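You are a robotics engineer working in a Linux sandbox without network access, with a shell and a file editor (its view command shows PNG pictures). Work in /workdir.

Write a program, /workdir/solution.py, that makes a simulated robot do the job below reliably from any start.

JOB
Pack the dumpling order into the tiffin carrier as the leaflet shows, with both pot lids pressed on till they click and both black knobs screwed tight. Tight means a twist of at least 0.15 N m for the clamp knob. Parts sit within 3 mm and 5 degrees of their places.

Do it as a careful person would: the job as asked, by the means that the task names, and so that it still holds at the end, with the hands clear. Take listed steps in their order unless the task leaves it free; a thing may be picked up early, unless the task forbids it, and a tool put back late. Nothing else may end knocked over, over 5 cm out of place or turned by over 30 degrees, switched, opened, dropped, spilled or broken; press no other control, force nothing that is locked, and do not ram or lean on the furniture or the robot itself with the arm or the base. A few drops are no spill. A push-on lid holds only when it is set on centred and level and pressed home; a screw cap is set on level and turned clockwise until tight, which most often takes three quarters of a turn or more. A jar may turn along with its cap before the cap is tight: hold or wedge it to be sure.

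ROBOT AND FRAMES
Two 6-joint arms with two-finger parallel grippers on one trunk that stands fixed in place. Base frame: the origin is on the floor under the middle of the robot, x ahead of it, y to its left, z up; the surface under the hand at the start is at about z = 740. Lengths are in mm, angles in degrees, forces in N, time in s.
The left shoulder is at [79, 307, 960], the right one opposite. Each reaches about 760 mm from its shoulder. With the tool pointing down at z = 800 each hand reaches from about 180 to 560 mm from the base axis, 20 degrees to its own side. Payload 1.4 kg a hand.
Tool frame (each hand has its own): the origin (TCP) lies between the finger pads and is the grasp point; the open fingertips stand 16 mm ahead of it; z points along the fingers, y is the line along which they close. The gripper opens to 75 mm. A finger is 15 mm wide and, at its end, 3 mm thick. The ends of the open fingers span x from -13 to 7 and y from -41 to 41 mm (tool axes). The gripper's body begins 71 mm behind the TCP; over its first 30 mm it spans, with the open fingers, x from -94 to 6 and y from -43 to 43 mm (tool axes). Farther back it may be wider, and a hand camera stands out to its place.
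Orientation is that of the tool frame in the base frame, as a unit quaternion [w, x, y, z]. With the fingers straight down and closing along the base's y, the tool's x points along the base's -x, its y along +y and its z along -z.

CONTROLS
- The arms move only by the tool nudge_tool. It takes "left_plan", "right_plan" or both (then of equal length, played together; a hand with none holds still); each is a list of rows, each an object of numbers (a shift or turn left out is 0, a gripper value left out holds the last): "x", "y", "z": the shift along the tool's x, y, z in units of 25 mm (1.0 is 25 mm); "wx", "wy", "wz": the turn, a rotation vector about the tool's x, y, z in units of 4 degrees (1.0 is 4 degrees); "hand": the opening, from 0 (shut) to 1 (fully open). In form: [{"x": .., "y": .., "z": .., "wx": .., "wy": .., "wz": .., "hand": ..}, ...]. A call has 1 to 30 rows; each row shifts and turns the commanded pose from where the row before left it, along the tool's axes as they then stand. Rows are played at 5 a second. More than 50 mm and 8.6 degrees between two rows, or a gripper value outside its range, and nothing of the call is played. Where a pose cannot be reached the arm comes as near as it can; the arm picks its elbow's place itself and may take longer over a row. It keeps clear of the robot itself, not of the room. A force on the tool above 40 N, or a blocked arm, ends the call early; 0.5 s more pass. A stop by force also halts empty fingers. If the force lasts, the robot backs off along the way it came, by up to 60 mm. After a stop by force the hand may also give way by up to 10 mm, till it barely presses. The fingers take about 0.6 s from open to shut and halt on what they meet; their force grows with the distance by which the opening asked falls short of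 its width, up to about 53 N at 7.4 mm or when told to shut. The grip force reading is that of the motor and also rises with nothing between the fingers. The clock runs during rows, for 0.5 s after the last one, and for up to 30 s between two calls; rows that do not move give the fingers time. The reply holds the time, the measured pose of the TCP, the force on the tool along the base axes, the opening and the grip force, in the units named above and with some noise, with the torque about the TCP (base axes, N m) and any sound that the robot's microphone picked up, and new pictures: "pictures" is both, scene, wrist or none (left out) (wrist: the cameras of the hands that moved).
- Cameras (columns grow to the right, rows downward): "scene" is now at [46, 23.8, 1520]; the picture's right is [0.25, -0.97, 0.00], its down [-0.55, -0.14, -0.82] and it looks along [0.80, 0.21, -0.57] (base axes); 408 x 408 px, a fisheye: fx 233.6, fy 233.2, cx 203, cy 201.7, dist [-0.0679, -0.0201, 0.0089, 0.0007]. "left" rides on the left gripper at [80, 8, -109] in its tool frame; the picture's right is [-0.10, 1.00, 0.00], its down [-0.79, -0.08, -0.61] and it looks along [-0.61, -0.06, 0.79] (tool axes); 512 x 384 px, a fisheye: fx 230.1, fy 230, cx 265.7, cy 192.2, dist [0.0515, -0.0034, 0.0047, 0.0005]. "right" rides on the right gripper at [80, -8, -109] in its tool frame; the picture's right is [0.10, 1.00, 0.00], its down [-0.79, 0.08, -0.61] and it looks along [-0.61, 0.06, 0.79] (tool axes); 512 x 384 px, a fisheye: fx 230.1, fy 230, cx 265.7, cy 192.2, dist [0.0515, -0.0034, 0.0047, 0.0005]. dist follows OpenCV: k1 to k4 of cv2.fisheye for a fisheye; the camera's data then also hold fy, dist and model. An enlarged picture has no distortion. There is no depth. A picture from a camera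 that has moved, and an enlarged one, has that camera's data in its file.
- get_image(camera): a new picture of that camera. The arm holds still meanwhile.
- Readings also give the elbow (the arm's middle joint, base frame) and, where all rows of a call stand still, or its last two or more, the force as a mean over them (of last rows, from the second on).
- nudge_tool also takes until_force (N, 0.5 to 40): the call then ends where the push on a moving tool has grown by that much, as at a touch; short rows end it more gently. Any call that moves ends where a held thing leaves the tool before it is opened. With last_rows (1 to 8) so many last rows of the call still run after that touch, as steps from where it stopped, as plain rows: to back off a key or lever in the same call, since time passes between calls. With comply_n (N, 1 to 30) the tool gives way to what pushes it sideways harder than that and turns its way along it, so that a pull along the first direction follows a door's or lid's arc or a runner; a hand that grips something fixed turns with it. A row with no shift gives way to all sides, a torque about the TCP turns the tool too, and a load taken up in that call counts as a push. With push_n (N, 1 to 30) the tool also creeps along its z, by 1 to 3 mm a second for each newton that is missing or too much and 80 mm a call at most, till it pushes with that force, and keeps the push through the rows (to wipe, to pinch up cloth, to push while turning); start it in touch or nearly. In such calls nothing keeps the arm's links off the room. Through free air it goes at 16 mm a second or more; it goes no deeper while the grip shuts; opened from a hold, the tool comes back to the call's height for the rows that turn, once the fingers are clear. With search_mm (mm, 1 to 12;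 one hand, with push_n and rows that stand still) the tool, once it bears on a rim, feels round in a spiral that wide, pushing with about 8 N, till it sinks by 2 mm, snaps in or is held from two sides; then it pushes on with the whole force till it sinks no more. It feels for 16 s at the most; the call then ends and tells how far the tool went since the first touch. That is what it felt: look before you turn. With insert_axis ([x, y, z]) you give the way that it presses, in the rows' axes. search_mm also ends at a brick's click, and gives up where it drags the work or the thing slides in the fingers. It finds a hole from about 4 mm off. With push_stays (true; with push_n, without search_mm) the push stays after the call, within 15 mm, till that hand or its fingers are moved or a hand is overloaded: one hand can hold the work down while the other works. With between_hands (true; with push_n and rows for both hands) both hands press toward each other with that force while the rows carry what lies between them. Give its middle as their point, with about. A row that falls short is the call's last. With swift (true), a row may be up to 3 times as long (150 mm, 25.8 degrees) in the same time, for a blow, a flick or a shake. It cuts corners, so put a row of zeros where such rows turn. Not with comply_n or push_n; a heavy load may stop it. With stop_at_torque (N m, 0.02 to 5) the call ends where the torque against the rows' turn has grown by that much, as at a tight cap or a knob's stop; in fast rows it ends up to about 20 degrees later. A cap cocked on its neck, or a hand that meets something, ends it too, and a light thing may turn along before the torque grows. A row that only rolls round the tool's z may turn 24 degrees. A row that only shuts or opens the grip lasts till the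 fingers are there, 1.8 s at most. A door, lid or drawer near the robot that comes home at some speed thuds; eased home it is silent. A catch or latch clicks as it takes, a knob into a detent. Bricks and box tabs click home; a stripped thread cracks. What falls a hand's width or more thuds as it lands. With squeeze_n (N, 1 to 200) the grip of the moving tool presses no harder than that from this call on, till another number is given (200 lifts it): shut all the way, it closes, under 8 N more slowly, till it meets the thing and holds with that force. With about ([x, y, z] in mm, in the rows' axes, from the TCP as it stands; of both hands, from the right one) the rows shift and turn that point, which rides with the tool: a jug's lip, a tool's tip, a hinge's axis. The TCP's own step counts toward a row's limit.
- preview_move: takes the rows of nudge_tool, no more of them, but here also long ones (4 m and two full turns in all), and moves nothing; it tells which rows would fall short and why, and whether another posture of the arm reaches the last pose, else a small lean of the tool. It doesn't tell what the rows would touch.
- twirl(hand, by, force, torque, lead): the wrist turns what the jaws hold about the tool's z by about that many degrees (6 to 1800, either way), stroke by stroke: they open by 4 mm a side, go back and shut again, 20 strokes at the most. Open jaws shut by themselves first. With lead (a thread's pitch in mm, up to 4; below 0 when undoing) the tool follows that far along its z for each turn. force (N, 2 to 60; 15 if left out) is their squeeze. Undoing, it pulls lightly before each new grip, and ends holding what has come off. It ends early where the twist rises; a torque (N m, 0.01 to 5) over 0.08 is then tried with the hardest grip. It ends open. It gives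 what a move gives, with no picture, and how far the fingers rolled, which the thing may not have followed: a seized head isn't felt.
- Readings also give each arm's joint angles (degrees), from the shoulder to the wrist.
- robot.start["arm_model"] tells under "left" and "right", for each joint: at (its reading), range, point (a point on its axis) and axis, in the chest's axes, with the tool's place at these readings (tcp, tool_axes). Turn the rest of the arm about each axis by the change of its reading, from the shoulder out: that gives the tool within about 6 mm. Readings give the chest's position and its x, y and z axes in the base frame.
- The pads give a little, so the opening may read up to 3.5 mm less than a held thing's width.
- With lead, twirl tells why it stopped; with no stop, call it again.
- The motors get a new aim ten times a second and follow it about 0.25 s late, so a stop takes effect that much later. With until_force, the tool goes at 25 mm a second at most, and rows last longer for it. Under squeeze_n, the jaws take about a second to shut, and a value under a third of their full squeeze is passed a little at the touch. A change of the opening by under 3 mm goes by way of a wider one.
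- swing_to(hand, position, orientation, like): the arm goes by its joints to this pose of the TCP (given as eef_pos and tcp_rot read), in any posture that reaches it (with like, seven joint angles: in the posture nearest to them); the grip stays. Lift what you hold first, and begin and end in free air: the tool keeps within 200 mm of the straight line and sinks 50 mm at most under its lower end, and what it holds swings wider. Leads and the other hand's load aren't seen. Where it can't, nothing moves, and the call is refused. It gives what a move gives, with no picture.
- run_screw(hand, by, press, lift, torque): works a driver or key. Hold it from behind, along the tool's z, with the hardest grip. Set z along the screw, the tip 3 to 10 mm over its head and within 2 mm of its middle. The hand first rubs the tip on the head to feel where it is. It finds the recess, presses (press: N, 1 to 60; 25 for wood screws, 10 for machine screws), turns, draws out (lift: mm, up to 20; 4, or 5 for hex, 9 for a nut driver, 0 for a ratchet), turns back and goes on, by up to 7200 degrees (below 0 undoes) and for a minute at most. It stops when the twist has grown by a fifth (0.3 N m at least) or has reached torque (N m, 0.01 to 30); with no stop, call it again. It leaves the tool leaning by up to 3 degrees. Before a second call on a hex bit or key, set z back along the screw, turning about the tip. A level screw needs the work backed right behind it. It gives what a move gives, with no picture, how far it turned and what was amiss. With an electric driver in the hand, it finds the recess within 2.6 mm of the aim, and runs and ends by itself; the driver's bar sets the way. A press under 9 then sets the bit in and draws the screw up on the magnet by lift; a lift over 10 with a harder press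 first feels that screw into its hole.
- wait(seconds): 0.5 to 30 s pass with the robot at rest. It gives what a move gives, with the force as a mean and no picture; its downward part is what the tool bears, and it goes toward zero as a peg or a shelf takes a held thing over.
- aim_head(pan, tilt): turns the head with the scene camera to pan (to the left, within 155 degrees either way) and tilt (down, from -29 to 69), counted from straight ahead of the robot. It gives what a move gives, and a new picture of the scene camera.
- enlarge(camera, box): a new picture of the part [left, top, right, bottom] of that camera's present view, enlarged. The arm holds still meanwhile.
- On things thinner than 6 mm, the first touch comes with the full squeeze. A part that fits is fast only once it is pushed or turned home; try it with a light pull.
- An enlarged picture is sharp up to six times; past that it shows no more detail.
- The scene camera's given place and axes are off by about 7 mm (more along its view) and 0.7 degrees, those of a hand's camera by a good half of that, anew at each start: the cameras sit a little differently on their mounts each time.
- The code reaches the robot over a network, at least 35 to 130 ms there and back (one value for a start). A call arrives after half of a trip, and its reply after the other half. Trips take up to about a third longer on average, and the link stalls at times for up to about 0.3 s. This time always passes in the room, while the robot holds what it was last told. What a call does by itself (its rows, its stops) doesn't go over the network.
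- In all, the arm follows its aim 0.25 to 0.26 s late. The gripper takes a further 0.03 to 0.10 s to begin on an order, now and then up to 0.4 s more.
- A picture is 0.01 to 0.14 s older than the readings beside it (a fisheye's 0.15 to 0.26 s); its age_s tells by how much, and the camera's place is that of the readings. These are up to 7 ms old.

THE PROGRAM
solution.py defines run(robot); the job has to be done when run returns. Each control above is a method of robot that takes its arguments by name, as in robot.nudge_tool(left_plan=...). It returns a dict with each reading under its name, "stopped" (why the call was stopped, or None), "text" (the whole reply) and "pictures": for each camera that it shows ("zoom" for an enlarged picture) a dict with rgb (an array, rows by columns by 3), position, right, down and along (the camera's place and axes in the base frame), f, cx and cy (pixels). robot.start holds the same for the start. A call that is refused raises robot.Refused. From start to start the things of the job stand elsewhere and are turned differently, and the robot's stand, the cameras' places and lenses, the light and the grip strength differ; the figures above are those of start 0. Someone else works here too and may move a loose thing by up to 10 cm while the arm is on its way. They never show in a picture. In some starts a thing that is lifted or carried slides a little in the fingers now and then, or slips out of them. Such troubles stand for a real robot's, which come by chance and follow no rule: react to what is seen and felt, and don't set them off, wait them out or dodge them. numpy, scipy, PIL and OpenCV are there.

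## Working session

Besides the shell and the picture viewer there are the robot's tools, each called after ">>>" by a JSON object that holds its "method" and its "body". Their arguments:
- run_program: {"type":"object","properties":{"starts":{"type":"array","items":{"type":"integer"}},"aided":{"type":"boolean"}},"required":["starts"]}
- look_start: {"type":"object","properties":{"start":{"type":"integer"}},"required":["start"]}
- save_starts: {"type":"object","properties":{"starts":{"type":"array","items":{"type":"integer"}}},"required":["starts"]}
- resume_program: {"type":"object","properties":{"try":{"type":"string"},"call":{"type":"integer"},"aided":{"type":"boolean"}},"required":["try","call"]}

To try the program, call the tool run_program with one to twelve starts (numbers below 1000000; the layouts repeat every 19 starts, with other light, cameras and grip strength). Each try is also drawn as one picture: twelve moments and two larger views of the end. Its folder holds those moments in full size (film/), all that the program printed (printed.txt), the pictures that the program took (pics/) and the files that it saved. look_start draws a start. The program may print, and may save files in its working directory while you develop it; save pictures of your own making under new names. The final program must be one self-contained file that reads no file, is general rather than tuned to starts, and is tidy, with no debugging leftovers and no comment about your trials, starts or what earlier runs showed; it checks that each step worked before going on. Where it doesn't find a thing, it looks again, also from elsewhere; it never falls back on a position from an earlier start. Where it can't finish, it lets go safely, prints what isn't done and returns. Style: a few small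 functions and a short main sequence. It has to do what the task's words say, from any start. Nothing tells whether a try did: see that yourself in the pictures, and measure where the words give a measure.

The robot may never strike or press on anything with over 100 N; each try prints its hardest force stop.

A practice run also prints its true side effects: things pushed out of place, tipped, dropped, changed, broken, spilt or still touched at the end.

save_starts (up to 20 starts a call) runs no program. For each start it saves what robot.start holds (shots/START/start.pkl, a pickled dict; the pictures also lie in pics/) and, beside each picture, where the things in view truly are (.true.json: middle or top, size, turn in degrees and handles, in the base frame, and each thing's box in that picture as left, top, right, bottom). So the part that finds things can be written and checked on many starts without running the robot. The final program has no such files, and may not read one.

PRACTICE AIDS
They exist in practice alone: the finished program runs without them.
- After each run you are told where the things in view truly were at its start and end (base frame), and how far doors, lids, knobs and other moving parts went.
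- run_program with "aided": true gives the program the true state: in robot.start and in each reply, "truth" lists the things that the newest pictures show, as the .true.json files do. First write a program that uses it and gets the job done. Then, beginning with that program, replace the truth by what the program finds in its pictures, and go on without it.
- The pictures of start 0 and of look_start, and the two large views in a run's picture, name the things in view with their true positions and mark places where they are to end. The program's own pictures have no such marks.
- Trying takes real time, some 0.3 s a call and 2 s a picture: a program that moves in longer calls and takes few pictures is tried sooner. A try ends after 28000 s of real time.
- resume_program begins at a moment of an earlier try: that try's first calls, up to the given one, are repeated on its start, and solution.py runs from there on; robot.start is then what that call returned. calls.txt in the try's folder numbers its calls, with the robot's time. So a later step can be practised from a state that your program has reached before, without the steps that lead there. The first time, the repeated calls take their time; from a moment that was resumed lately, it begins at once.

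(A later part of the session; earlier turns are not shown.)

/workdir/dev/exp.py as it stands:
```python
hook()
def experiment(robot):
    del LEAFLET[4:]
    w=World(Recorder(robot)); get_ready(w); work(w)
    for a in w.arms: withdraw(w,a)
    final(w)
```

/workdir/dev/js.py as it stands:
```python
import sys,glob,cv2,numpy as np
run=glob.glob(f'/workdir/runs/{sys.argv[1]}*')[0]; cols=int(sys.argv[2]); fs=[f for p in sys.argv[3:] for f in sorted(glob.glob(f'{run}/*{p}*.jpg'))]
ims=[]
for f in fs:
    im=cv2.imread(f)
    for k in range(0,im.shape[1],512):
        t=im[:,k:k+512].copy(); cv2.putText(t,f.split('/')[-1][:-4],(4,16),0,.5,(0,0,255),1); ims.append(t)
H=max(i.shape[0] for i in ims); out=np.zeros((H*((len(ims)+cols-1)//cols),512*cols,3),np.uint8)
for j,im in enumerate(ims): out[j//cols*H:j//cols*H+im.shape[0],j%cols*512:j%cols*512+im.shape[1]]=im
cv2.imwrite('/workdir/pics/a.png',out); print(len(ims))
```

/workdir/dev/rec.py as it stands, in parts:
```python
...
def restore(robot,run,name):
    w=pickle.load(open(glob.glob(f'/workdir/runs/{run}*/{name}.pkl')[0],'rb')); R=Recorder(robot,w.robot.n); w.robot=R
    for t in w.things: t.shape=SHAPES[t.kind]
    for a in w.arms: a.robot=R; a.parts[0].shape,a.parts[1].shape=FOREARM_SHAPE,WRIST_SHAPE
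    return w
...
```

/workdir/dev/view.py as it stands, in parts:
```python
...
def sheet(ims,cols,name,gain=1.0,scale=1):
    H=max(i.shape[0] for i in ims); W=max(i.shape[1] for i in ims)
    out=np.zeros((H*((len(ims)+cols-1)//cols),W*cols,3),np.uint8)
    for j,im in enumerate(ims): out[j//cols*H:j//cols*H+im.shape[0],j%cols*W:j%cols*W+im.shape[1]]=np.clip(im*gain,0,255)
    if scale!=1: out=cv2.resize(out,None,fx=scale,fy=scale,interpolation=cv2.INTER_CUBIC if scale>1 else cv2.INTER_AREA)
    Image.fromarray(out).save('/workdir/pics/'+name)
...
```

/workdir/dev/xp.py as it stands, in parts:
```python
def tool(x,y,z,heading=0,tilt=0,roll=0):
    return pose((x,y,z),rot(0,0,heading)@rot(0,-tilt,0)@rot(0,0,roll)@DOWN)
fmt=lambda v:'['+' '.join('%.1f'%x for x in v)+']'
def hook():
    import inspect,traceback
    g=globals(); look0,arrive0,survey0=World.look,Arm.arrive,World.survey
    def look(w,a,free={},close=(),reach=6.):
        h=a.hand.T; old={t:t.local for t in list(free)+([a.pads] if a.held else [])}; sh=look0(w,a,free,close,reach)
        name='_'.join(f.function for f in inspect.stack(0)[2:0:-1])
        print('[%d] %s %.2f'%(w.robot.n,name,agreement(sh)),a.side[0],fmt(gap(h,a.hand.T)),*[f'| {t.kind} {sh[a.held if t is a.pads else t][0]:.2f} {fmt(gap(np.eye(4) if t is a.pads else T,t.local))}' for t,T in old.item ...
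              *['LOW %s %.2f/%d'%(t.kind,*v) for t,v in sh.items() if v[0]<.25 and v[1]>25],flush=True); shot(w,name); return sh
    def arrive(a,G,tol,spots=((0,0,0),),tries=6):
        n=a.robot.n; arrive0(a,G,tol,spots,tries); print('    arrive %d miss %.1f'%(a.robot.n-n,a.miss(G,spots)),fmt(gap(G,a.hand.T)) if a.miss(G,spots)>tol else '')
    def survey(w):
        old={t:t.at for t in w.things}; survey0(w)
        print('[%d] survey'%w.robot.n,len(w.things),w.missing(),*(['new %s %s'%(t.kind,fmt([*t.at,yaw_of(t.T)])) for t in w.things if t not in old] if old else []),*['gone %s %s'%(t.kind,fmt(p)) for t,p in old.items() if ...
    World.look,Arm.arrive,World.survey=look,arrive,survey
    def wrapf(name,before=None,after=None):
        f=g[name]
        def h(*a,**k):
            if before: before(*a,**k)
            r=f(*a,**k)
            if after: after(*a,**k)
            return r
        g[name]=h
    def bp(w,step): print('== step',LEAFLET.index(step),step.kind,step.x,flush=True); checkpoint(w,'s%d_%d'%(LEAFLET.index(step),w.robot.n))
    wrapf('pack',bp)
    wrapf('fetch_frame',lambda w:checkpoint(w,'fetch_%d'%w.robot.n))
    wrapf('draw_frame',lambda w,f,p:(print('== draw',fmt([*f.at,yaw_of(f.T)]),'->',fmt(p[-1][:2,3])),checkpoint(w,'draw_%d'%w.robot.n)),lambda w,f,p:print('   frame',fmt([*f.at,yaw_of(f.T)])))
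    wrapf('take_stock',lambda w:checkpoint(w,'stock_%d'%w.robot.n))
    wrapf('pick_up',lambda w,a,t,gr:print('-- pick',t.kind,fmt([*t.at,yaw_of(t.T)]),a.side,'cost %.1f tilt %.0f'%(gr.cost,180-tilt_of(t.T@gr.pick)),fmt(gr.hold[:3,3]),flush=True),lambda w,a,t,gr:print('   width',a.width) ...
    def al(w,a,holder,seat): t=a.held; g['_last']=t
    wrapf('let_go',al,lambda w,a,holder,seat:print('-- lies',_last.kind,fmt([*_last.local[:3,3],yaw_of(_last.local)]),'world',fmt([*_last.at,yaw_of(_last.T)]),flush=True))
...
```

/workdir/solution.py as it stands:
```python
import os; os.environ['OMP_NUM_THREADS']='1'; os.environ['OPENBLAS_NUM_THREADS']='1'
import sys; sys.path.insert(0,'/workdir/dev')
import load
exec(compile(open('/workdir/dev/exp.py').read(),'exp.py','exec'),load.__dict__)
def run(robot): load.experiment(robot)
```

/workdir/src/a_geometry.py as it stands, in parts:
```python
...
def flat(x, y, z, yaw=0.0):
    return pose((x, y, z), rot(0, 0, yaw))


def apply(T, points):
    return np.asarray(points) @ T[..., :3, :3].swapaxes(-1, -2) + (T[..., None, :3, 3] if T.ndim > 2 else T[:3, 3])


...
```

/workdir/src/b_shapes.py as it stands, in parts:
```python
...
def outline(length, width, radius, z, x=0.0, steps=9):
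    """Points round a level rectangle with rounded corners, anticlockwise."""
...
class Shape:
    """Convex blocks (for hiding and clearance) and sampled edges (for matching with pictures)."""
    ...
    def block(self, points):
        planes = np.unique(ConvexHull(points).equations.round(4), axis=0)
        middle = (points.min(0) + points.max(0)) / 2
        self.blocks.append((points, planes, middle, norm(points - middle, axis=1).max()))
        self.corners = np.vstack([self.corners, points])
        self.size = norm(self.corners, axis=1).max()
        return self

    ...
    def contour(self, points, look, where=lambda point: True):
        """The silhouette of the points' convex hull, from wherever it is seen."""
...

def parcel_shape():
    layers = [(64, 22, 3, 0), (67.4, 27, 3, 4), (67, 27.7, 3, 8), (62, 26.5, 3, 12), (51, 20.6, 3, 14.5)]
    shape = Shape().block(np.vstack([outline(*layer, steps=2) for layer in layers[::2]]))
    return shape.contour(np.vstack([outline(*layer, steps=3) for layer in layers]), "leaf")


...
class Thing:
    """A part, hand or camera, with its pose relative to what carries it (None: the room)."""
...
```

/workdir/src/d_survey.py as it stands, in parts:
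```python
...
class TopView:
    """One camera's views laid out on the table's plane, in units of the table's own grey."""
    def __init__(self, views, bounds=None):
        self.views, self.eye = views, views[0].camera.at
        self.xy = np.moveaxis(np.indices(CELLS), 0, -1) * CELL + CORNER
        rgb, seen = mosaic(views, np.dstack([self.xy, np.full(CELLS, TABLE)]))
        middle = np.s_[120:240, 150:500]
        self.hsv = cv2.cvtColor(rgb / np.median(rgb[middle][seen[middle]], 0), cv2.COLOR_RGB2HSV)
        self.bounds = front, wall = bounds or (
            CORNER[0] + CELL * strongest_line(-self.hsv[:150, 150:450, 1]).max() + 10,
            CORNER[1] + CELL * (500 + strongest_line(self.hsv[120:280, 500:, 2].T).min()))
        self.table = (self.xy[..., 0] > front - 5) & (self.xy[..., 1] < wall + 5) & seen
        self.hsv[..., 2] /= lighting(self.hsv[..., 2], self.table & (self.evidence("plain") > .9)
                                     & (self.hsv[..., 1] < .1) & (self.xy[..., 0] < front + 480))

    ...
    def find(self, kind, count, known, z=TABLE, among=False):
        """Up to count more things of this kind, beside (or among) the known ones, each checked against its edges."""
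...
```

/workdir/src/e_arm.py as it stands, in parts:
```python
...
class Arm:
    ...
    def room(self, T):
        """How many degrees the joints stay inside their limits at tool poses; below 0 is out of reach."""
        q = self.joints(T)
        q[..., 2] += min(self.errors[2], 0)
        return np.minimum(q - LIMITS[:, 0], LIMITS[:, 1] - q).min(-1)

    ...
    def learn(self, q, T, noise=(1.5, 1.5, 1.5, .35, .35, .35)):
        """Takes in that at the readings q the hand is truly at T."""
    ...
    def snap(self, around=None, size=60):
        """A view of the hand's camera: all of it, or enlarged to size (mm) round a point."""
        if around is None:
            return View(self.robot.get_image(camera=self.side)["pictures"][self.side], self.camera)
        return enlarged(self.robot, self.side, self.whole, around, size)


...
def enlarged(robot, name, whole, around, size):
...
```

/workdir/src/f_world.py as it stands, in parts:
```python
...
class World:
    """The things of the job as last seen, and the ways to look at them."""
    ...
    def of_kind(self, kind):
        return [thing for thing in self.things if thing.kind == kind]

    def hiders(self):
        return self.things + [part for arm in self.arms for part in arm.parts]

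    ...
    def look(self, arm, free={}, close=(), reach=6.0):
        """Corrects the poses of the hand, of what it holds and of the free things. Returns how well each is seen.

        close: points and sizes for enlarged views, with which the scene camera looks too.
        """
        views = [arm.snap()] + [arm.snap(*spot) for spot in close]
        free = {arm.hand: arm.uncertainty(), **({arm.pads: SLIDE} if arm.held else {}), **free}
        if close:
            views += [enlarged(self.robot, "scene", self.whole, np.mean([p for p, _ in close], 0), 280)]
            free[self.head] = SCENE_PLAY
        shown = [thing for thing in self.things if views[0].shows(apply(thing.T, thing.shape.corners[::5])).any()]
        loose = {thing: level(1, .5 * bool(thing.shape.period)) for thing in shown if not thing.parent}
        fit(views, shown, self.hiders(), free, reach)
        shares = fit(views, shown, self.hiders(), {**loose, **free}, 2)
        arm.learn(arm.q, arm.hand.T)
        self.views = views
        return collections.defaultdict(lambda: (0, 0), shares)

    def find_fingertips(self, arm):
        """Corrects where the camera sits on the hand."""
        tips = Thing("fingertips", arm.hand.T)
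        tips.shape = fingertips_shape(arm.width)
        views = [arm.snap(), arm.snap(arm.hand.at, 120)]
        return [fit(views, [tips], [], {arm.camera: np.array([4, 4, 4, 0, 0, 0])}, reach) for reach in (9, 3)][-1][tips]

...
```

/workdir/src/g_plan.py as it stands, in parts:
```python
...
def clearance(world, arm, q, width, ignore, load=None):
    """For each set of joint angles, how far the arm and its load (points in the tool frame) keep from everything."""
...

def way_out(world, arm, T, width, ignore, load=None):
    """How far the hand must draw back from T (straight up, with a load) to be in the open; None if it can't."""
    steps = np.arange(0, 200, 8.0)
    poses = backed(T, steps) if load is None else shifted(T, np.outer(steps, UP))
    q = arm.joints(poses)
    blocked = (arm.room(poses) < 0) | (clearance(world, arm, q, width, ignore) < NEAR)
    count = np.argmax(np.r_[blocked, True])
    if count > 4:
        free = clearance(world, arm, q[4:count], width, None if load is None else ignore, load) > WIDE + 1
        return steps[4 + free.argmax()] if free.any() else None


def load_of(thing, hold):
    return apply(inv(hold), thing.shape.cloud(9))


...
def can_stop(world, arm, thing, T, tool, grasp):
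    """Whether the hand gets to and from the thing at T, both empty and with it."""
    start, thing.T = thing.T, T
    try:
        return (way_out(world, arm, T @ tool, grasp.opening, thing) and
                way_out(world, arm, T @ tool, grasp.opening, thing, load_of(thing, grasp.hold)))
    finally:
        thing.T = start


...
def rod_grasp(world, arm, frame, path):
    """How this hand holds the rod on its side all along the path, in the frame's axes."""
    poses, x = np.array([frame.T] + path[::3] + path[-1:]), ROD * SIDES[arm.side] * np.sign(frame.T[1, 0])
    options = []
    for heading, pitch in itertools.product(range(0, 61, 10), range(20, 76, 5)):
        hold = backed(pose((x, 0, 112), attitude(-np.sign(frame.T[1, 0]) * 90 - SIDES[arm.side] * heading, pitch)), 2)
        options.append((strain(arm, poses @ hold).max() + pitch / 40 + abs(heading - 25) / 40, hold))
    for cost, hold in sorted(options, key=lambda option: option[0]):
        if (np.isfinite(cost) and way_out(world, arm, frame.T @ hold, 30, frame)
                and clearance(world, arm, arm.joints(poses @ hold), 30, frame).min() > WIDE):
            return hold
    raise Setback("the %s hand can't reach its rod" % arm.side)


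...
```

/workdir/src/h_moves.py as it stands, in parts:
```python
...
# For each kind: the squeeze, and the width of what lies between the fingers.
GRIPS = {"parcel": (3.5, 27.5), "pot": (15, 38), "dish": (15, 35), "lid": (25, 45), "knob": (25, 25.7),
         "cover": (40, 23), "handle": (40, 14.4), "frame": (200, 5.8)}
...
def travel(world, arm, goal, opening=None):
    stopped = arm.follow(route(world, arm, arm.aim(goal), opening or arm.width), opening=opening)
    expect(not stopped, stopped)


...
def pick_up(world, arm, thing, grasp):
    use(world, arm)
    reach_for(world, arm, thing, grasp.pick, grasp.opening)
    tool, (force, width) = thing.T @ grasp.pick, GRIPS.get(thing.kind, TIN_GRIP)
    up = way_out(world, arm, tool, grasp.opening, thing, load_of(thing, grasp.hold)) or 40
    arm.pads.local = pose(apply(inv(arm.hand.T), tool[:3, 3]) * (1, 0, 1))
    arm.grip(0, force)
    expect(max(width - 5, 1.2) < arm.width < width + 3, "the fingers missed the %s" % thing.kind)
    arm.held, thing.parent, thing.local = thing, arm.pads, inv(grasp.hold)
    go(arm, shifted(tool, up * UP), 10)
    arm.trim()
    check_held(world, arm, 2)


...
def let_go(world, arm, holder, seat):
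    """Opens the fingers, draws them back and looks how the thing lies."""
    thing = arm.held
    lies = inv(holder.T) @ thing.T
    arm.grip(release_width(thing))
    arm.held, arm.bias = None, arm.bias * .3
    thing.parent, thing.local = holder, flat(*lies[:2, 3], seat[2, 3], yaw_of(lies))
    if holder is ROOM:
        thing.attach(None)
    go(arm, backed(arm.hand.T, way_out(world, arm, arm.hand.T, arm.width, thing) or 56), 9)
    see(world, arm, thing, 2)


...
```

View /workdir/pics/a.png

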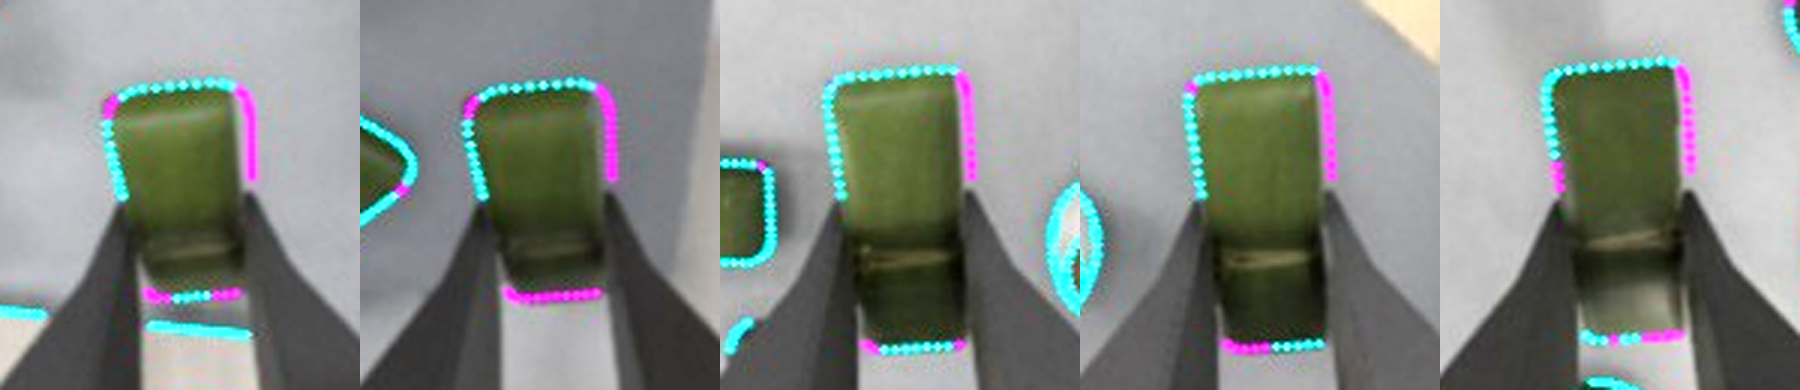

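```bash
cd /workdir; cat > dev/ed.py <<'EOF'
def sub(name,*pairs):
    import glob
    p=glob.glob('/workdir/src/%s*'%name)[0] if len(name)<3 else '/workdir/dev/'+name
    s=open(p).read()
    for a,b in zip(pairs[::2],pairs[1::2]):
        assert s.count(a)==1,(name,s.count(a),a[:80])
        s=s.replace(a,b)
    open(p,'w').write(s)
def fn(name,start,new,end=None):
    """replaces the def that begins with start (up to the next def/class/constant at the same indent)"""
    import glob,re
    p=glob.glob('/workdir/src/%s*'%name)[0]; s=open(p).read()
    assert s.count(start)==1,(name,s.count(start),start)
    a=s.index(start); ind=len(start)-len(start.lstrip())
    m=re.compile(r'\n\n+ {0,%d}\S'%ind).search(s,a); b=m.start() if m else len(s.rstrip())
    s=s[:a]+new.strip('\n')+s[b:] if new.strip() else s[:a].rstrip('\n')+s[b:]
    open(p,'w').write(s)
EOF
cd dev; python3 - <<'EOF'
from ed import *
fn('b','def parcel_shape','''def parcel_shape(width=27.7):
    """A parcel, squeezed to this width."""
    layers = [(64, 22, 3, 0), (67.4, 27, 3, 4), (67, 27.7, 3, 8), (62, 26.5, 3, 12), (51, 20.6, 3, 14.5)]
    coarse, fine = (np.vstack([outline(*layer, steps=steps) for layer in layers]) * (1, width / 27.7, 1) for steps in (2, 3))
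    return Shape().block(coarse).contour(fine, "leaf")''')
sub('g','''def way_out(world, arm, T, width, ignore, load=None):''','''def way_out(world, arm, T, width, ignore, load=None, least=-2.0):''',
 "(clearance(world, arm, q, width, ignore) < NEAR)","(clearance(world, arm, q, width, ignore) < least)",
 "(arm.room(poses) < 0)","(arm.room(poses) < min(least, 0))",
 '''        return (way_out(world, arm, T @ tool, grasp.opening, thing) and
                way_out(world, arm, T @ tool, grasp.opening, thing, load_of(thing, grasp.hold)))''',
 '''        return all(way_out(world, arm, T @ tool, grasp.opening, thing, load, NEAR) for load in (None, load_of(thing, grasp.hold)))''',
 "way_out(world, arm, frame.T @ hold, 30, frame)","way_out(world, arm, frame.T @ hold, 30, frame, least=NEAR)")
sub('h','"parcel": (3.5, 27.5)','"parcel": (3, 23.5)',
 '''    arm.held, thing.parent, thing.local = thing, arm.pads, inv(grasp.hold)
''','''    arm.held, thing.parent, thing.local = thing, arm.pads, inv(grasp.hold)
    if thing.kind == "parcel":
        thing.shape = parcel_shape(arm.width + .5)
''','''    arm.held, arm.bias = None, arm.bias * .3
''','''    arm.held, arm.bias, thing.shape = None, arm.bias * .3, SHAPES[thing.kind]
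''',"arm.width < width + 3","arm.width < width + 4")
sub('d','''        middle = np.s_[120:240, 150:500]
        self.hsv = cv2.cvtColor(rgb / np.median(rgb[middle][seen[middle]], 0), cv2.COLOR_RGB2HSV)
''','''        middle = seen & (self.xy[..., 0] > 450) & (self.xy[..., 0] < 720) & (abs(self.xy[..., 1]) < 450)
        self.hsv = cv2.cvtColor(rgb / np.median(rgb[middle if middle.sum() > 999 else seen], 0), cv2.COLOR_RGB2HSV)
''')
sub('f','''        arm.learn(arm.q, arm.hand.T)
        self.views = views
''','''        arm.learn(arm.q, arm.hand.T)
        self.views = views
        for thing in loose:
            if shares[thing][0] < .2 and shares[thing][1] > 25 and norm(thing.at - arm.camera.at) < 320:
                self.follow_up(thing, views[0])
''','''    def find_fingertips''','''    def follow_up(self, thing, view):
        """Seeks a thing that isn't seen at its place round about it, in this view and with the scene camera."""
        others = [other for other in self.hiders() if other is not thing]
        for view in (view, enlarged(self.robot, "scene", self.whole, thing.at, 380)):
            for found in TopView([view], self.bounds).find(thing.kind, 1, others):
                if norm(found.at - thing.at) < 130:
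                    thing.T = found.T
                    return

    def find_fingertips''')
sub('xp.py',"    World.look,Arm.arrive,World.survey=look,arrive,survey\n","""    fu0=World.follow_up
    def fu(w,t,v): p=t.at; fu0(w,t,v); print('   follow_up',t.kind,fmt(p),'->',fmt(t.at))
    World.look,Arm.arrive,World.survey,World.follow_up=look,arrive,survey,fu
    log=open('log.txt','w'); import builtins
    def pr(*a,**k):
        builtins.print(*a,file=log,flush=True)
        if str(a[0]).startswith(('Setback','Not done','t=','!')): builtins.print(*a)
    g['print']=pr
""")
open('../solution.py','w').write('''import os; os.environ['OMP_NUM_THREADS']='1'; os.environ['OPENBLAS_NUM_THREADS']='1'
import sys; sys.path.insert(0,'/workdir/dev')
import load,traceback
exec(compile(open('/workdir/dev/exp.py').read(),'/workdir/dev/exp.py','exec'),load.__dict__)
def run(robot):
    try: load.experiment(robot)
    except Exception:
        t=traceback.format_exc(); load.print(t) if hasattr(load,'print') else 0; print('CRASH',t[-300:])
''')
EOF
python3 - <<'EOF'
from load import *
w=pickle.load(open(glob.glob('/workdir/runs/018_start13/stock*')[0],'rb'))
print(sorted(glob.glob('/workdir/runs/018_start13/*.pkl')))
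import json
from PIL import Image
def pic(run,n):
    f=glob.glob(f'/workdir/runs/{run}/pics/{n:03d}_*.json')[0]; d=json.load(open(f)); d['rgb']=np.array(Image.open(f[:-4]+'png').convert('RGB')); return d
print(sorted(os.listdir('/workdir/runs/018_start13/pics'))[-12:])
EOF
```

```text
['/workdir/runs/018_start13/calls.pkl', '/workdir/runs/018_start13/fetch_30.pkl', '/workdir/runs/018_start13/stock_79.pkl', '/workdir/runs/018_start13/stock_82.pkl', '/workdir/runs/018_start13/stock_85.pkl', '/workdir/runs/018_start13/stock_88.pkl', '/workdir/runs/018_start13/stock_91.pkl']
['102_right.json', '102_right.png', '106_right.json', '106_right.png', '110_right.json', '110_right.png', '113_right.json', '113_right.png', '117_right.json', '117_right.png', '120_right.json', '120_right.png']
```

>>> {"method": "run_program", "body": {"starts": [13,2,10]}}

```text
start 13: the program ran to its end; ended at 460 s after 267 calls; force stops 0; side effects: tiffin parcel0 is still touched; tiffin blue is still touched; picture: runs/019_start13/film.png
truly, at the start (base frame, mm): carrier frame middle [652.0, 37.0, 815.0], turned -102.0 degrees; parcel tin middle [733.0, 283.0, 758.0], turned -78.0 degrees; steamed leaf parcel middle [503.0, 373.0, 748.0], turned 10.0 degrees; steamed leaf parcel middle [510.0, 315.0, 748.0], turned 4.0 degrees; steamed leaf parcel middle [511.0, 265.0, 748.0], turned 2.0 degrees; parcel tin middle [629.0, -242.0, 758.0], turned -88.0 degrees; steamed leaf parcel middle [544.0, 473.0, 748.0], turned -142.0 degrees; steamed leaf parcel middle [508.0, 191.0, 748.0], turned 19.0 degrees; steamed leaf parcel middle [513.0, 86.0, 748.0], turned 10.0 degrees; sauce tin middle [609.0, 298.0, 758.0], turned 89.0 degrees; sauce pot middle [516.0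, 4.0, 751.0], turned 76.0 degrees; sauce pot middle [480.0, -232.0, 751.0], turned 57.0 degrees; chilli dish middle [580.0, -397.0, 750.0], turned -74.0 degrees; tin cover middle [746.0, -252.0, 747.0], turned -90.0 degrees; carrying handle middle [739.0, 51.0, 762.0], turned -90.0 degrees; sauce pot lid middle [511.0, -127.0, 745.0], turned 102.0 degrees
truly, at the end (base frame, mm): carrier frame middle [479.0, 36.0, 815.0], turned -95.0 degrees; parcel tin middle [372.0, 301.0, 1246.0], turned -90.0 degrees; steamed leaf parcel middle [377.0, 301.0, 1245.0], turned -2.0 degrees; steamed leaf parcel middle [374.0, 253.0, 1238.0], turned -3.0 degrees; steamed leaf parcel middle [374.0, 353.0, 1240.0], turned -3.0 degrees; parcel tin middle [629.0, -242.0, 758.0], turned -88.0 degrees; steamed leaf parcel middle [544.0, 473.0, 748.0], turned -142.0 degrees; steamed leaf parcel middle [508.0, 191.0, 748.0], turned 19.0 degrees; steamed leaf parcel middle [458.0, 445.0, 748.0], turned 92.0 degrees; sauce tin middle [609.0, 298.0, 758.0], turned 89.0 degrees; sauce pot middle [534.0, -200.0, 751.0], turned 76.0 degrees; sauce pot middle [480.0, -232.0, 751.0], turned 57.0 degrees; chilli dish middle [580.0, -397.0, 750.0], turned -74.0 degrees; tin cover middle [746.0, -252.0, 747.0], turned -90.0 degrees; carrying handle middle [739.0, 51.0, 762.0], turned -90.0 degrees; sauce pot lid middle [503.0, -393.0, 745.0], turned 102.0 degrees
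Setback: the parcel is not where it was
t=460 calls 267

start 2: the program ran to its end; ended at 575 s after 342 calls; force stops 0; side effects: none; picture: runs/019_start2/film.png
truly, at the start (base frame, mm): carrier frame middle [572.0, -27.0, 815.0], turned -96.0 degrees; parcel tin middle [700.0, 295.0, 758.0], turned -114.0 degrees; steamed leaf parcel middle [410.0, 220.0, 748.0], turned -165.0 degrees; steamed leaf parcel middle [369.0, 407.0, 748.0], turned 0.0 degrees; steamed leaf parcel middle [509.0, 414.0, 748.0], turned 2.0 degrees; parcel tin middle [504.0, -351.0, 758.0], turned -74.0 degrees; steamed leaf parcel middle [394.0, 163.0, 748.0], turned -1.0 degrees; steamed leaf parcel middle [395.0, 100.0, 748.0], turned -9.0 degrees; steamed leaf parcel middle [403.0, 29.0, 748.0], turned 13.0 degrees; sauce tin middle [532.0, 228.0, 758.0], turned -89.0 degrees; sauce pot middle [475.0, -55.0, 751.0], turned 51.0 degrees; sauce pot middle [413.0, -188.0, 751.0], turned -100.0 degrees; chilli dish middle [380.0, -459.0, 750.0], turned -76.0 degrees; tin cover middle [655.0, -284.0, 747.0], turned -84.0 degrees; carrying handle middle [683.0, -28.0, 762.0], turned -95.0 degrees; sauce pot lid middle [404.0, -46.0, 745.0], turned 112.0 degrees
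truly, at the end (base frame, mm): carrier frame middle [367.0, -5.0, 815.0], turned -90.0 degrees; parcel tin middle [366.0, -6.0, 765.0], turned 89.0 degrees; steamed leaf parcel middle [452.0, 42.0, 748.0], turned 90.0 degrees; steamed leaf parcel middle [369.0, 407.0, 748.0], turned 0.0 degrees; steamed leaf parcel middle [509.0, 414.0, 748.0], turned 2.0 degrees; parcel tin middle [504.0, -351.0, 758.0], turned -74.0 degrees; steamed leaf parcel middle [394.0, 163.0, 748.0], turned -1.0 degrees; steamed leaf parcel middle [364.0, 46.0, 762.0], turned -10.0 degrees; steamed leaf parcel middle [496.0, -186.0, 748.0], turned 0.0 degrees; sauce tin middle [532.0, 228.0, 758.0], turned -89.0 degrees; sauce pot middle [401.0, -354.0, 751.0], turned 51.0 degrees; sauce pot middle [413.0, -188.0, 751.0], turned -100.0 degrees; chilli dish middle [380.0, -459.0, 750.0], turned -76.0 degrees; tin cover middle [655.0, -284.0, 747.0], turned -84.0 degrees; carrying handle middle [683.0, -28.0, 762.0], turned -95.0 degrees; sauce pot lid middle [447.0, -484.0, 745.0], turned 141.0 degrees
Setback: the parcel has slipped
Setback: the parcel is not in its place
Setback: stopped in row 7 (left hand): the held thing left the tool; the commanded pose is now the measured one
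Setback: no parcel can be brought
Setback: no parcel can be brought
Setback: no parcel can be brought
t=512 calls 342

start 10: the program ran to its end; ended at 884 s after 555 calls; force stops 0; side effects: none; picture: runs/019_start10/film.png
truly, at the start (base frame, mm): carrier frame middle [624.0, 63.0, 815.0], turned -101.0 degrees; parcel tin middle [731.0, 417.0, 758.0], turned -91.0 degrees; steamed leaf parcel middle [460.0, 433.0, 748.0], turned -114.0 degrees; steamed leaf parcel middle [568.0, 528.0, 748.0], turned -86.0 degrees; steamed leaf parcel middle [480.0, 334.0, 748.0], turned 0.0 degrees; parcel tin middle [568.0, -170.0, 758.0], turned -91.0 degrees; steamed leaf parcel middle [454.0, 127.0, 748.0], turned 5.0 degrees; steamed leaf parcel middle [471.0, 55.0, 748.0], turned 85.0 degrees; steamed leaf parcel middle [435.0, -181.0, 748.0], turned -147.0 degrees; sauce tin middle [579.0, 320.0, 758.0], turned -86.0 degrees; sauce pot middle [482.0, 185.0, 751.0], turned -107.0 degrees; sauce pot middle [421.0, -371.0, 751.0], turned -178.0 degrees; chilli dish middle [413.0, -265.0, 750.0], turned 89.0 degrees; tin cover middle [683.0, -214.0, 747.0], turned -88.0 degrees; carrying handle middle [722.0, 137.0, 762.0], turned -95.0 degrees; sauce pot lid middle [437.0, -55.0, 745.0], turned 96.0 degrees
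truly, at the end (base frame, mm): carrier frame middle [414.0, -3.0, 815.0], turned -89.0 degrees; parcel tin middle [415.0, -3.0, 765.0], turned -89.0 degrees; steamed leaf parcel middle [460.0, 433.0, 748.0], turned -114.0 degrees; steamed leaf parcel middle [568.0, 528.0, 748.0], turned -86.0 degrees; steamed leaf parcel middle [458.0, 344.0, 748.0], turned 0.0 degrees; parcel tin middle [568.0, -170.0, 758.0], turned -91.0 degrees; steamed leaf parcel middle [427.0, 254.0, 748.0], turned 45.0 degrees; steamed leaf parcel middle [495.0, 262.0, 748.0], turned 90.0 degrees; steamed leaf parcel middle [420.0, -53.0, 759.0], turned -179.0 degrees; sauce tin middle [579.0, 320.0, 758.0], turned -86.0 degrees; sauce pot middle [459.0, 189.0, 751.0], turned -107.0 degrees; sauce pot middle [421.0, -371.0, 751.0], turned -178.0 degrees; chilli dish middle [413.0, -265.0, 750.0], turned 89.0 degrees; tin cover middle [683.0, -214.0, 747.0], turned -88.0 degrees; carrying handle middle [722.0, 137.0, 762.0], turned -95.0 degrees; sauce pot lid middle [483.0, -280.0, 745.0], turned 96.0 degrees
Setback: the blue tin is not in its place
Setback: the blue tin is not in its place
Setback: the parcel has slipped
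Setback: the parcel has slipped
Setback: the parcel has slipped
Setback: the parcel is not in its place
Setback: no room to set the parcel down
Setback: no room to set the parcel down
t=884 calls 555
```

```bash
cd /workdir/runs; sed -n '/== draw/,$p' 019_start13/log.txt | cut -c1-175
```

```text
== draw [648.8 33.6 740.0 78.3] -> [461.0 0.0]
[116] reach_for_see 0.57 l [-2.7 0.0 -1.1 0.1 -0.1 0.7] | frame 0.75 [-3.1 -1.9 -0.0 0.0 -0.0 -0.2]
    arrive 1 miss 1.2 
[118] reach_for_see 0.56 l [0.5 -0.3 -0.3 0.0 0.1 0.0] | frame 0.73 [0.2 0.0 0.0 0.0 -0.0 -0.0] LOW lid 0.22/58
[121] reach_for_see 0.74 r [-0.8 0.2 0.6 -0.0 0.7 -0.3] | frame 0.90 [0.8 2.3 0.0 0.0 -0.0 -0.3]
    arrive 3 miss 0.3 
[125] reach_for_see 0.74 r [0.2 -0.2 -0.1 0.0 -0.0 0.1] | frame 0.88 [0.2 -0.3 0.0 0.0 -0.0 0.1]
[134] draw_frame_see 0.54 l [0.8 1.0 0.9 0.2 0.0 0.0] | frame 0.71 [-0.3 -0.4 0.0 -0.0 -0.0 -1.1] LOW lid 0.17/53
[136] draw_frame_see 0.67 r [-0.9 1.4 1.8 -0.0 -0.1 -0.0] | frame 0.69 [-1.6 0.2 0.0 0.0 0.0 0.4]
   frame [455.0 -0.8 740.0 89.3]
== step 0 blue tin 0
-- pick blue tin [726.5 276.5 740.0 101.1] left cost 1.8 tilt 31 [-1.4 41.0 27.2]
[139] reach_for_see 0.62 l [-1.6 -2.5 -0.7 -0.4 -0.4 -0.1] | blue tin 0.62 [1.5 2.0 -0.0 0.0 0.0 1.0]
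    arrive 4 miss 0.7 
[144] reach_for_see 0.58 l [-0.0 -0.4 0.2 -0.0 -0.1 0.1] | blue tin 0.64 [-0.3 -0.2 -0.0 -0.0 0.0 0.1]
[148] pick_up_check_held 0.59 l [-0.8 0.5 -1.2 0.1 -0.1 0.1] | pads 0.64 [-0.1 -1.1 1.4 0.1 -1.7 -0.0]
   width 2.6
[150] align_check_held 0.70 l [0.3 0.2 -2.9 0.7 -0.1 -0.0] | pads 0.83 [-0.1 -0.7 0.7 0.1 -1.4 0.0]
    arrive 6 miss 1.3 [0.3 -0.3 1.6 -0.0 -0.1 0.1]
[160] align_check_held 0.75 l [0.2 2.3 1.0 -0.3 0.1 -0.0] | pads 0.76 [-0.0 -0.7 0.3 0.1 -1.5 0.1]
    arrive 6 miss 0.7 [-0.2 -0.2 0.1 -0.1 -0.0 -0.2]
[170] align_check_held 0.75 l [0.2 0.0 -0.3 0.1 0.0 0.1] | pads 0.74 [-0.1 -0.6 0.6 -0.1 -1.5 0.1]
[175] thread_check_held 0.73 l [-0.1 -0.3 0.6 -0.1 -0.1 0.0] | pads 0.77 [-0.1 -0.6 0.8 -0.3 -1.5 0.1]
[177] thread_check_held 0.65 l [-0.3 -0.3 1.1 0.2 0.1 0.1] | pads 0.79 [-0.1 -0.7 1.1 -0.2 -1.5 0.1]
[179] thread_check_held 0.64 l [0.9 -0.8 -1.1 -0.3 0.1 -0.3] | pads 0.80 [-0.1 -0.8 1.1 -0.1 -1.4 0.1]
[181] thread_check_held 0.65 l [0.7 -0.3 -0.0 0.0 0.1 0.0] | pads 0.85 [-0.1 -0.7 0.8 0.0 -1.3 0.0]
[183] thread_check_held 0.66 l [0.5 -0.5 0.3 -0.1 0.1 0.1] | pads 0.86 [-0.1 -0.8 0.6 0.1 -1.3 -0.0]
[186] let_go_see 0.70 l [1.2 -1.1 -2.0 0.2 -0.3 -0.3] | blue tin 0.87 [-0.7 -2.0 0.0 -0.0 -0.0 -0.0]
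-- lies blue tin [-0.8 -2.2 4.0 0.1] world [459.1 -2.5 744.0 89.3]
== step 1 parcel -49.0
-- pick parcel [505.7 313.5 740.0 3.1] left cost 0.2 tilt 10 [-1.9 0.0 22.5]
[189] reach_for_see 0.66 l [-1.1 -0.8 1.1 -0.1 -0.3 -0.1] | parcel 0.75 [-0.4 0.0 -0.0 -0.0 0.0 -0.9] LOW frame 0.21/63
    arrive 1 miss 0.7 
[191] reach_for_see 0.67 l [-0.2 -0.5 0.7 0.1 -0.1 -0.1] | parcel 0.75 [0.1 -0.3 -0.0 -0.0 0.0 0.3]
    arrive 1 miss 0.5 
[196] pick_up_check_held 0.65 l [-0.3 0.2 -0.3 0.1 0.2 0.1] | pads 0.83 [-3.2 -0.6 -0.1 0.0 0.4 -0.2]
   width 24.4
[198] align_check_held 0.60 l [-0.5 -1.8 -2.9 -0.0 -0.6 0.5] | pads 0.91 [-2.3 -0.8 -0.9 0.1 -0.2 -0.1] LOW parcel 0.22/63
    arrive 4 miss 0.7 
   follow_up parcel [503.3 188.2 740.0] -> [503.3 188.2 740.0]
[204] align_check_held 0.56 l [1.4 0.6 0.1 -0.0 -0.1 0.2] | pads 0.75 [-1.8 -0.5 -1.3 0.0 0.6 0.1] LOW parcel 0.15/33
    arrive 6 miss 1.5 [0.8 -0.7 1.2 -0.3 -0.3 0.1]
   follow_up parcel [503.2 188.2 740.0] -> [503.2 188.2 740.0]
[212] align_check_held 0.57 l [0.4 0.5 0.3 -0.1 0.1 -0.0] | pads 0.75 [-1.9 -0.4 -1.5 0.0 0.7 0.2] LOW parcel 0.17/34
    arrive 4 miss 0.5 
[217] align_check_held 0.58 l [0.1 0.2 0.1 -0.0 0.1 -0.1] | pads 0.73 [-1.8 -0.6 -1.5 0.0 0.8 0.3]
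[221] let_go_see 0.64 l [-0.1 1.3 0.5 0.2 0.2 -0.2] | parcel 0.69 [-0.1 -0.4 0.0 -0.0 -0.0 -1.5]
-- lies parcel [-48.8 0.3 2.0 -91.5] world [456.9 -50.0 746.0 -2.5]
== step 2 parcel 49.0
-- pick parcel [505.8 262.1 740.0 1.2] left cost 0.2 tilt 10 [-1.9 0.0 22.5]
[223] reach_for_see 0.66 l [-1.2 0.5 1.4 -0.0 -0.2 -0.1] | parcel 0.78 [-0.0 0.2 -0.0 -0.0 0.0 -0.6]
    arrive 1 miss 0.9 
[225] reach_for_see 0.66 l [-0.3 -0.6 -0.0 0.1 0.1 -0.1] | parcel 0.71 [-0.0 -0.2 -0.0 -0.0 0.0 -0.4]
[229] pick_up_check_held 0.68 l [0.1 -0.1 -0.5 -0.1 0.1 -0.0] | pads 0.91 [1.5 -0.2 -0.6 0.0 1.7 0.0]
   width 21.8
[232] align_check_held 0.64 l [0.3 0.8 0.2 -0.0 0.2 0.2] | pads 0.96 [1.8 -0.5 -1.0 0.1 1.1 0.1] LOW parcel 0.23/61
    arrive 2 miss 0.9 
[235] align_check_held 0.61 l [0.8 -0.6 0.1 -0.1 -0.3 0.0] | pads 0.63 [2.1 -0.7 -0.4 0.1 1.0 0.1] LOW parcel 0.13/38
    arrive 3 miss 0.5 
[239] align_check_held 0.60 l [0.1 0.1 -0.0 0.1 -0.0 -0.0] | pads 0.69 [2.0 -0.8 -0.1 0.1 0.9 0.1] LOW cover 0.16/63 LOW parcel 0.06/56
[243] let_go_see 0.64 l [-0.2 -0.2 -1.2 0.1 0.0 0.0] | parcel 0.74 [1.0 1.1 -0.0 0.0 0.0 1.0] LOW parcel 0.13/59
-- lies parcel [50.2 1.7 2.0 -89.1] world [457.3 47.2 746.0 0.2]
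== step 3 parcel 0.0
-- pick parcel [499.4 369.8 740.0 9.5] left cost 0.2 tilt 10 [-1.9 0.0 22.5]
[245] reach_for_see 0.58 l [-1.3 0.7 0.9 -0.3 0.3 -0.5] | parcel 0.85 [-0.5 0.5 -0.0 -0.0 0.0 -1.3] LOW cover 0.19/121
    arrive 1 miss 1.1 
[247] reach_for_see 0.59 l [0.2 -0.1 0.4 0.1 0.0 -0.3] | parcel 0.82 [0.1 0.1 -0.0 -0.0 0.0 -0.1] LOW cover 0.20/128
    arrive 2 miss 2.5 [-2.1 -0.4 -1.8 0.2 -0.1 -0.2]
[253] pick_up_check_held 0.58 l [-0.1 -0.5 -0.8 -0.3 0.1 0.1] | pads 0.80 [-5.2 -0.4 0.0 0.0 0.7 -0.2] LOW cover 0.18/130
   width 24.6
[256] align_check_held 0.61 l [0.3 -0.3 -1.3 -0.1 -0.1 0.1] | pads 0.75 [-4.2 -0.6 -1.7 0.0 0.8 -0.3] LOW parcel 0.16/59
    arrive 3 miss 0.2 
[260] align_check_held 0.59 l [1.0 -0.1 0.1 -0.1 -0.3 0.1] | pads 0.70 [-3.9 -0.6 -1.8 0.0 1.2 -0.2] LOW parcel 0.15/46 LOW parcel 0.18/53
[264] let_go_see 0.49 l [0.7 1.0 -0.4 0.2 -0.1 0.1] | parcel 0.35 [0.7 0.2 -0.0 0.0 -0.0 -0.1] LOW blue tin 0.05/393 LOW cover 0.00/26 LOW parcel 0.03/53 LOW parcel 0.01/54
Setback: the parcel is not where it was
t=460 calls 267
   blue tin [457.6 -2.3 744.0 89.9] [-0.8 -2.2 4.0 0.1]
   parcel [457.2 -51.1 746.0 -1.6] [-48.8 0.3 2.0 -91.5]
   parcel [456.0 47.9 746.0 0.8] [50.2 1.7 2.0 -89.1]
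   parcel [457.4 -1.8 746.0 -0.3] [0.5 0.2 2.0 -90.2]
   frame [455.3 -1.5 740.0 89.7] [455.3 -1.5 740.0 89.7]
```

```bash
cd /workdir/dev; python3 js.py 019_start13 3 0186 0217 0221 0243 0260 0264
```

```text
6
```

View /workdir/pics/a.png

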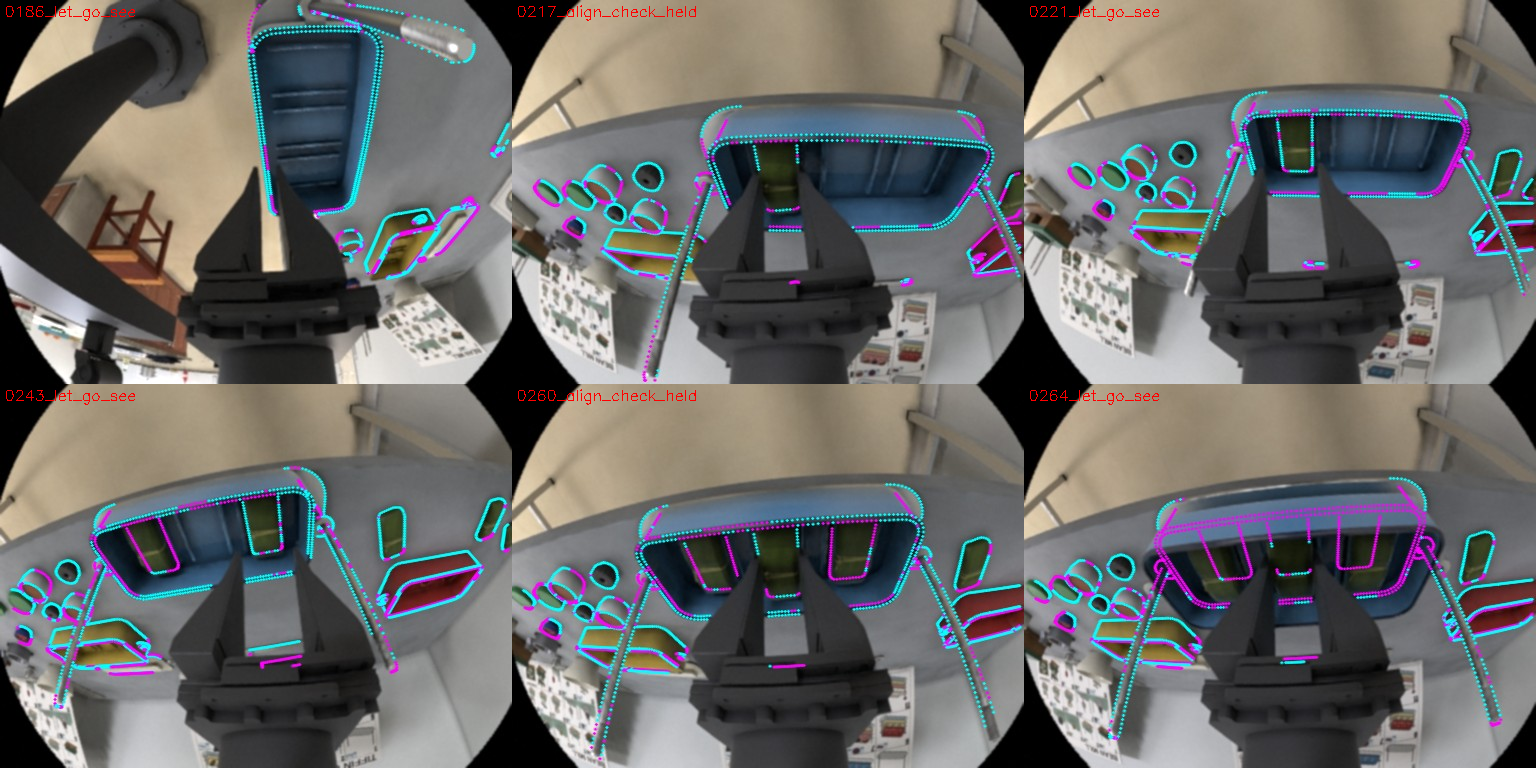

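```bash
cd /workdir/dev; cat > exp.py <<'EOF'
hook()
def experiment(robot):
    w=restore(robot,'019_start13','s1_186'); a=w.arms[0]; out=[]
    fr=w.of_kind('frame')[0]; blue=w.of_kind('blue tin')[0]; red=w.of_kind('red tin')[0]
    blue.local=flat(0,0,7)
    def grab(t,name):
        for _ in range(2): w.look(a,{t:np.array([2,2,2*(t is blue),0,0,1.])},reach=8)
        vs=[a.snap()]+[a.snap(apply(t.T,(x,0,5)),95) for x in (-45,45)]
        fit(vs,[t],w.hiders(),{a.hand:np.array([2,2,2,.5,.5,.5])},2)
        cam=Thing('camera',a.camera.T)
        for v in vs: v.camera=cam
        out.append((name,t.T,vs)); print('!',name,fmt(t.local[:3,3]))
    for t,name,poses in ((blue,'blue',[tool(410,0,860,0,0,0),tool(450,10,860,0,25,0),tool(455,90,925,-20,0,-70),tool(440,150,930,-20,25,-70)]),(red,'red',[tool(540,300,860,0,10,0),tool(520,300,830,0,40,0),tool(560,370,860,0,20,-80),tool(560,230,860,0,20,80)])):
        for T in poses:
            try:
                if a.room(T)<0: print('! unreachable'); continue
                travel(w,a,T,75); grab(t,name)
            except Setback as e: print('!',e)
    pickle.dump(out,open('views.pkl','wb'))
EOF
ls ../runs/019_start13/*.pkl
```

```text
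../runs/019_start13/calls.pkl
../runs/019_start13/draw_114.pkl
../runs/019_start13/end.pkl
../runs/019_start13/fetch_30.pkl
../runs/019_start13/s0_136.pkl
../runs/019_start13/s1_186.pkl
../runs/019_start13/s2_221.pkl
../runs/019_start13/s3_243.pkl
```

>>> {"method": "resume_program", "body": {"try": "019_start13", "call": 186}}

```text
start 13: the program ran to its end; ended at 354 s after 49 calls; force stops 0; side effects: none; picture: runs/020_start13/film.png
truly, at the start (base frame, mm): carrier frame middle [652.0, 37.0, 815.0], turned -102.0 degrees; parcel tin middle [733.0, 283.0, 758.0], turned -78.0 degrees; steamed leaf parcel middle [503.0, 373.0, 748.0], turned 10.0 degrees; steamed leaf parcel middle [510.0, 315.0, 748.0], turned 4.0 degrees; steamed leaf parcel middle [511.0, 265.0, 748.0], turned 2.0 degrees; parcel tin middle [629.0, -242.0, 758.0], turned -88.0 degrees; steamed leaf parcel middle [544.0, 473.0, 748.0], turned -142.0 degrees; steamed leaf parcel middle [508.0, 191.0, 748.0], turned 19.0 degrees; steamed leaf parcel middle [513.0, 86.0, 748.0], turned 10.0 degrees; sauce tin middle [609.0, 298.0, 758.0], turned 89.0 degrees; sauce pot middle [516.0, 4.0, 751.0], turned 76.0 degrees; sauce pot middle [480.0, -232.0, 751.0], turned 57.0 degrees; chilli dish middle [580.0, -397.0, 750.0], turned -74.0 degrees; tin cover middle [746.0, -252.0, 747.0], turned -90.0 degrees; carrying handle middle [739.0, 51.0, 762.0], turned -90.0 degrees; sauce pot lid middle [511.0, -127.0, 745.0], turned 102.0 degrees
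truly, at the end (base frame, mm): carrier frame middle [462.0, 1.0, 815.0], turned -90.0 degrees; parcel tin middle [463.0, 1.0, 765.0], turned -90.0 degrees; steamed leaf parcel middle [503.0, 373.0, 748.0], turned 10.0 degrees; steamed leaf parcel middle [510.0, 315.0, 748.0], turned 4.0 degrees; steamed leaf parcel middle [511.0, 265.0, 748.0], turned 2.0 degrees; parcel tin middle [629.0, -242.0, 758.0], turned -88.0 degrees; steamed leaf parcel middle [544.0, 473.0, 748.0], turned -142.0 degrees; steamed leaf parcel middle [508.0, 191.0, 748.0], turned 19.0 degrees; steamed leaf parcel middle [458.0, 445.0, 748.0], turned 92.0 degrees; sauce tin middle [609.0, 298.0, 758.0], turned 89.0 degrees; sauce pot middle [534.0, -200.0, 751.0], turned 76.0 degrees; sauce pot middle [480.0, -232.0, 751.0], turned 57.0 degrees; chilli dish middle [580.0, -397.0, 750.0], turned -74.0 degrees; tin cover middle [746.0, -252.0, 747.0], turned -90.0 degrees; carrying handle middle [739.0, 51.0, 762.0], turned -90.0 degrees; sauce pot lid middle [503.0, -393.0, 745.0], turned 102.0 degrees
! blue [1.8 1.0 7.0]
! blue [2.2 1.1 7.2]
! blue [2.6 1.3 13.4]
! blue [0.6 -0.0 8.2]
! red [605.4 295.3 740.0]
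! red [604.6 295.1 740.0]
! red [604.6 294.8 740.0]
! red [605.3 295.0 740.0]
```

```bash
cd /workdir/dev; cat > g1.py <<'EOF'
from load import *
V=pickle.load(open('/workdir/runs/020_start13/views.pkl','rb'))
ims=[]
for name,T,vs in V:
    print(name,apply(inv(T),vs[0].camera.at))
for i in (0,1,3,4,5,6):
    name,T,vs=V[i]
    for v in vs[1:2]:
        ims.append(np.clip(v.rgb*(230 if name=='blue' else 190),0,255).astype(np.uint8))
sheet(ims,3,'a.png')
EOF
python3 g1.py
```

```text
blue [  4.47 132.46 226.56]
blue [ 16.1  127.57 179.8 ]
blue [173.13  -2.07 288.37]
blue [246.86  56.82 275.3 ]
red [  3.28 168.42 217.51]
red [  4.98 220.94 123.48]
red [153.98  95.87 224.28]
red [-149.58  100.1   216.23]
```

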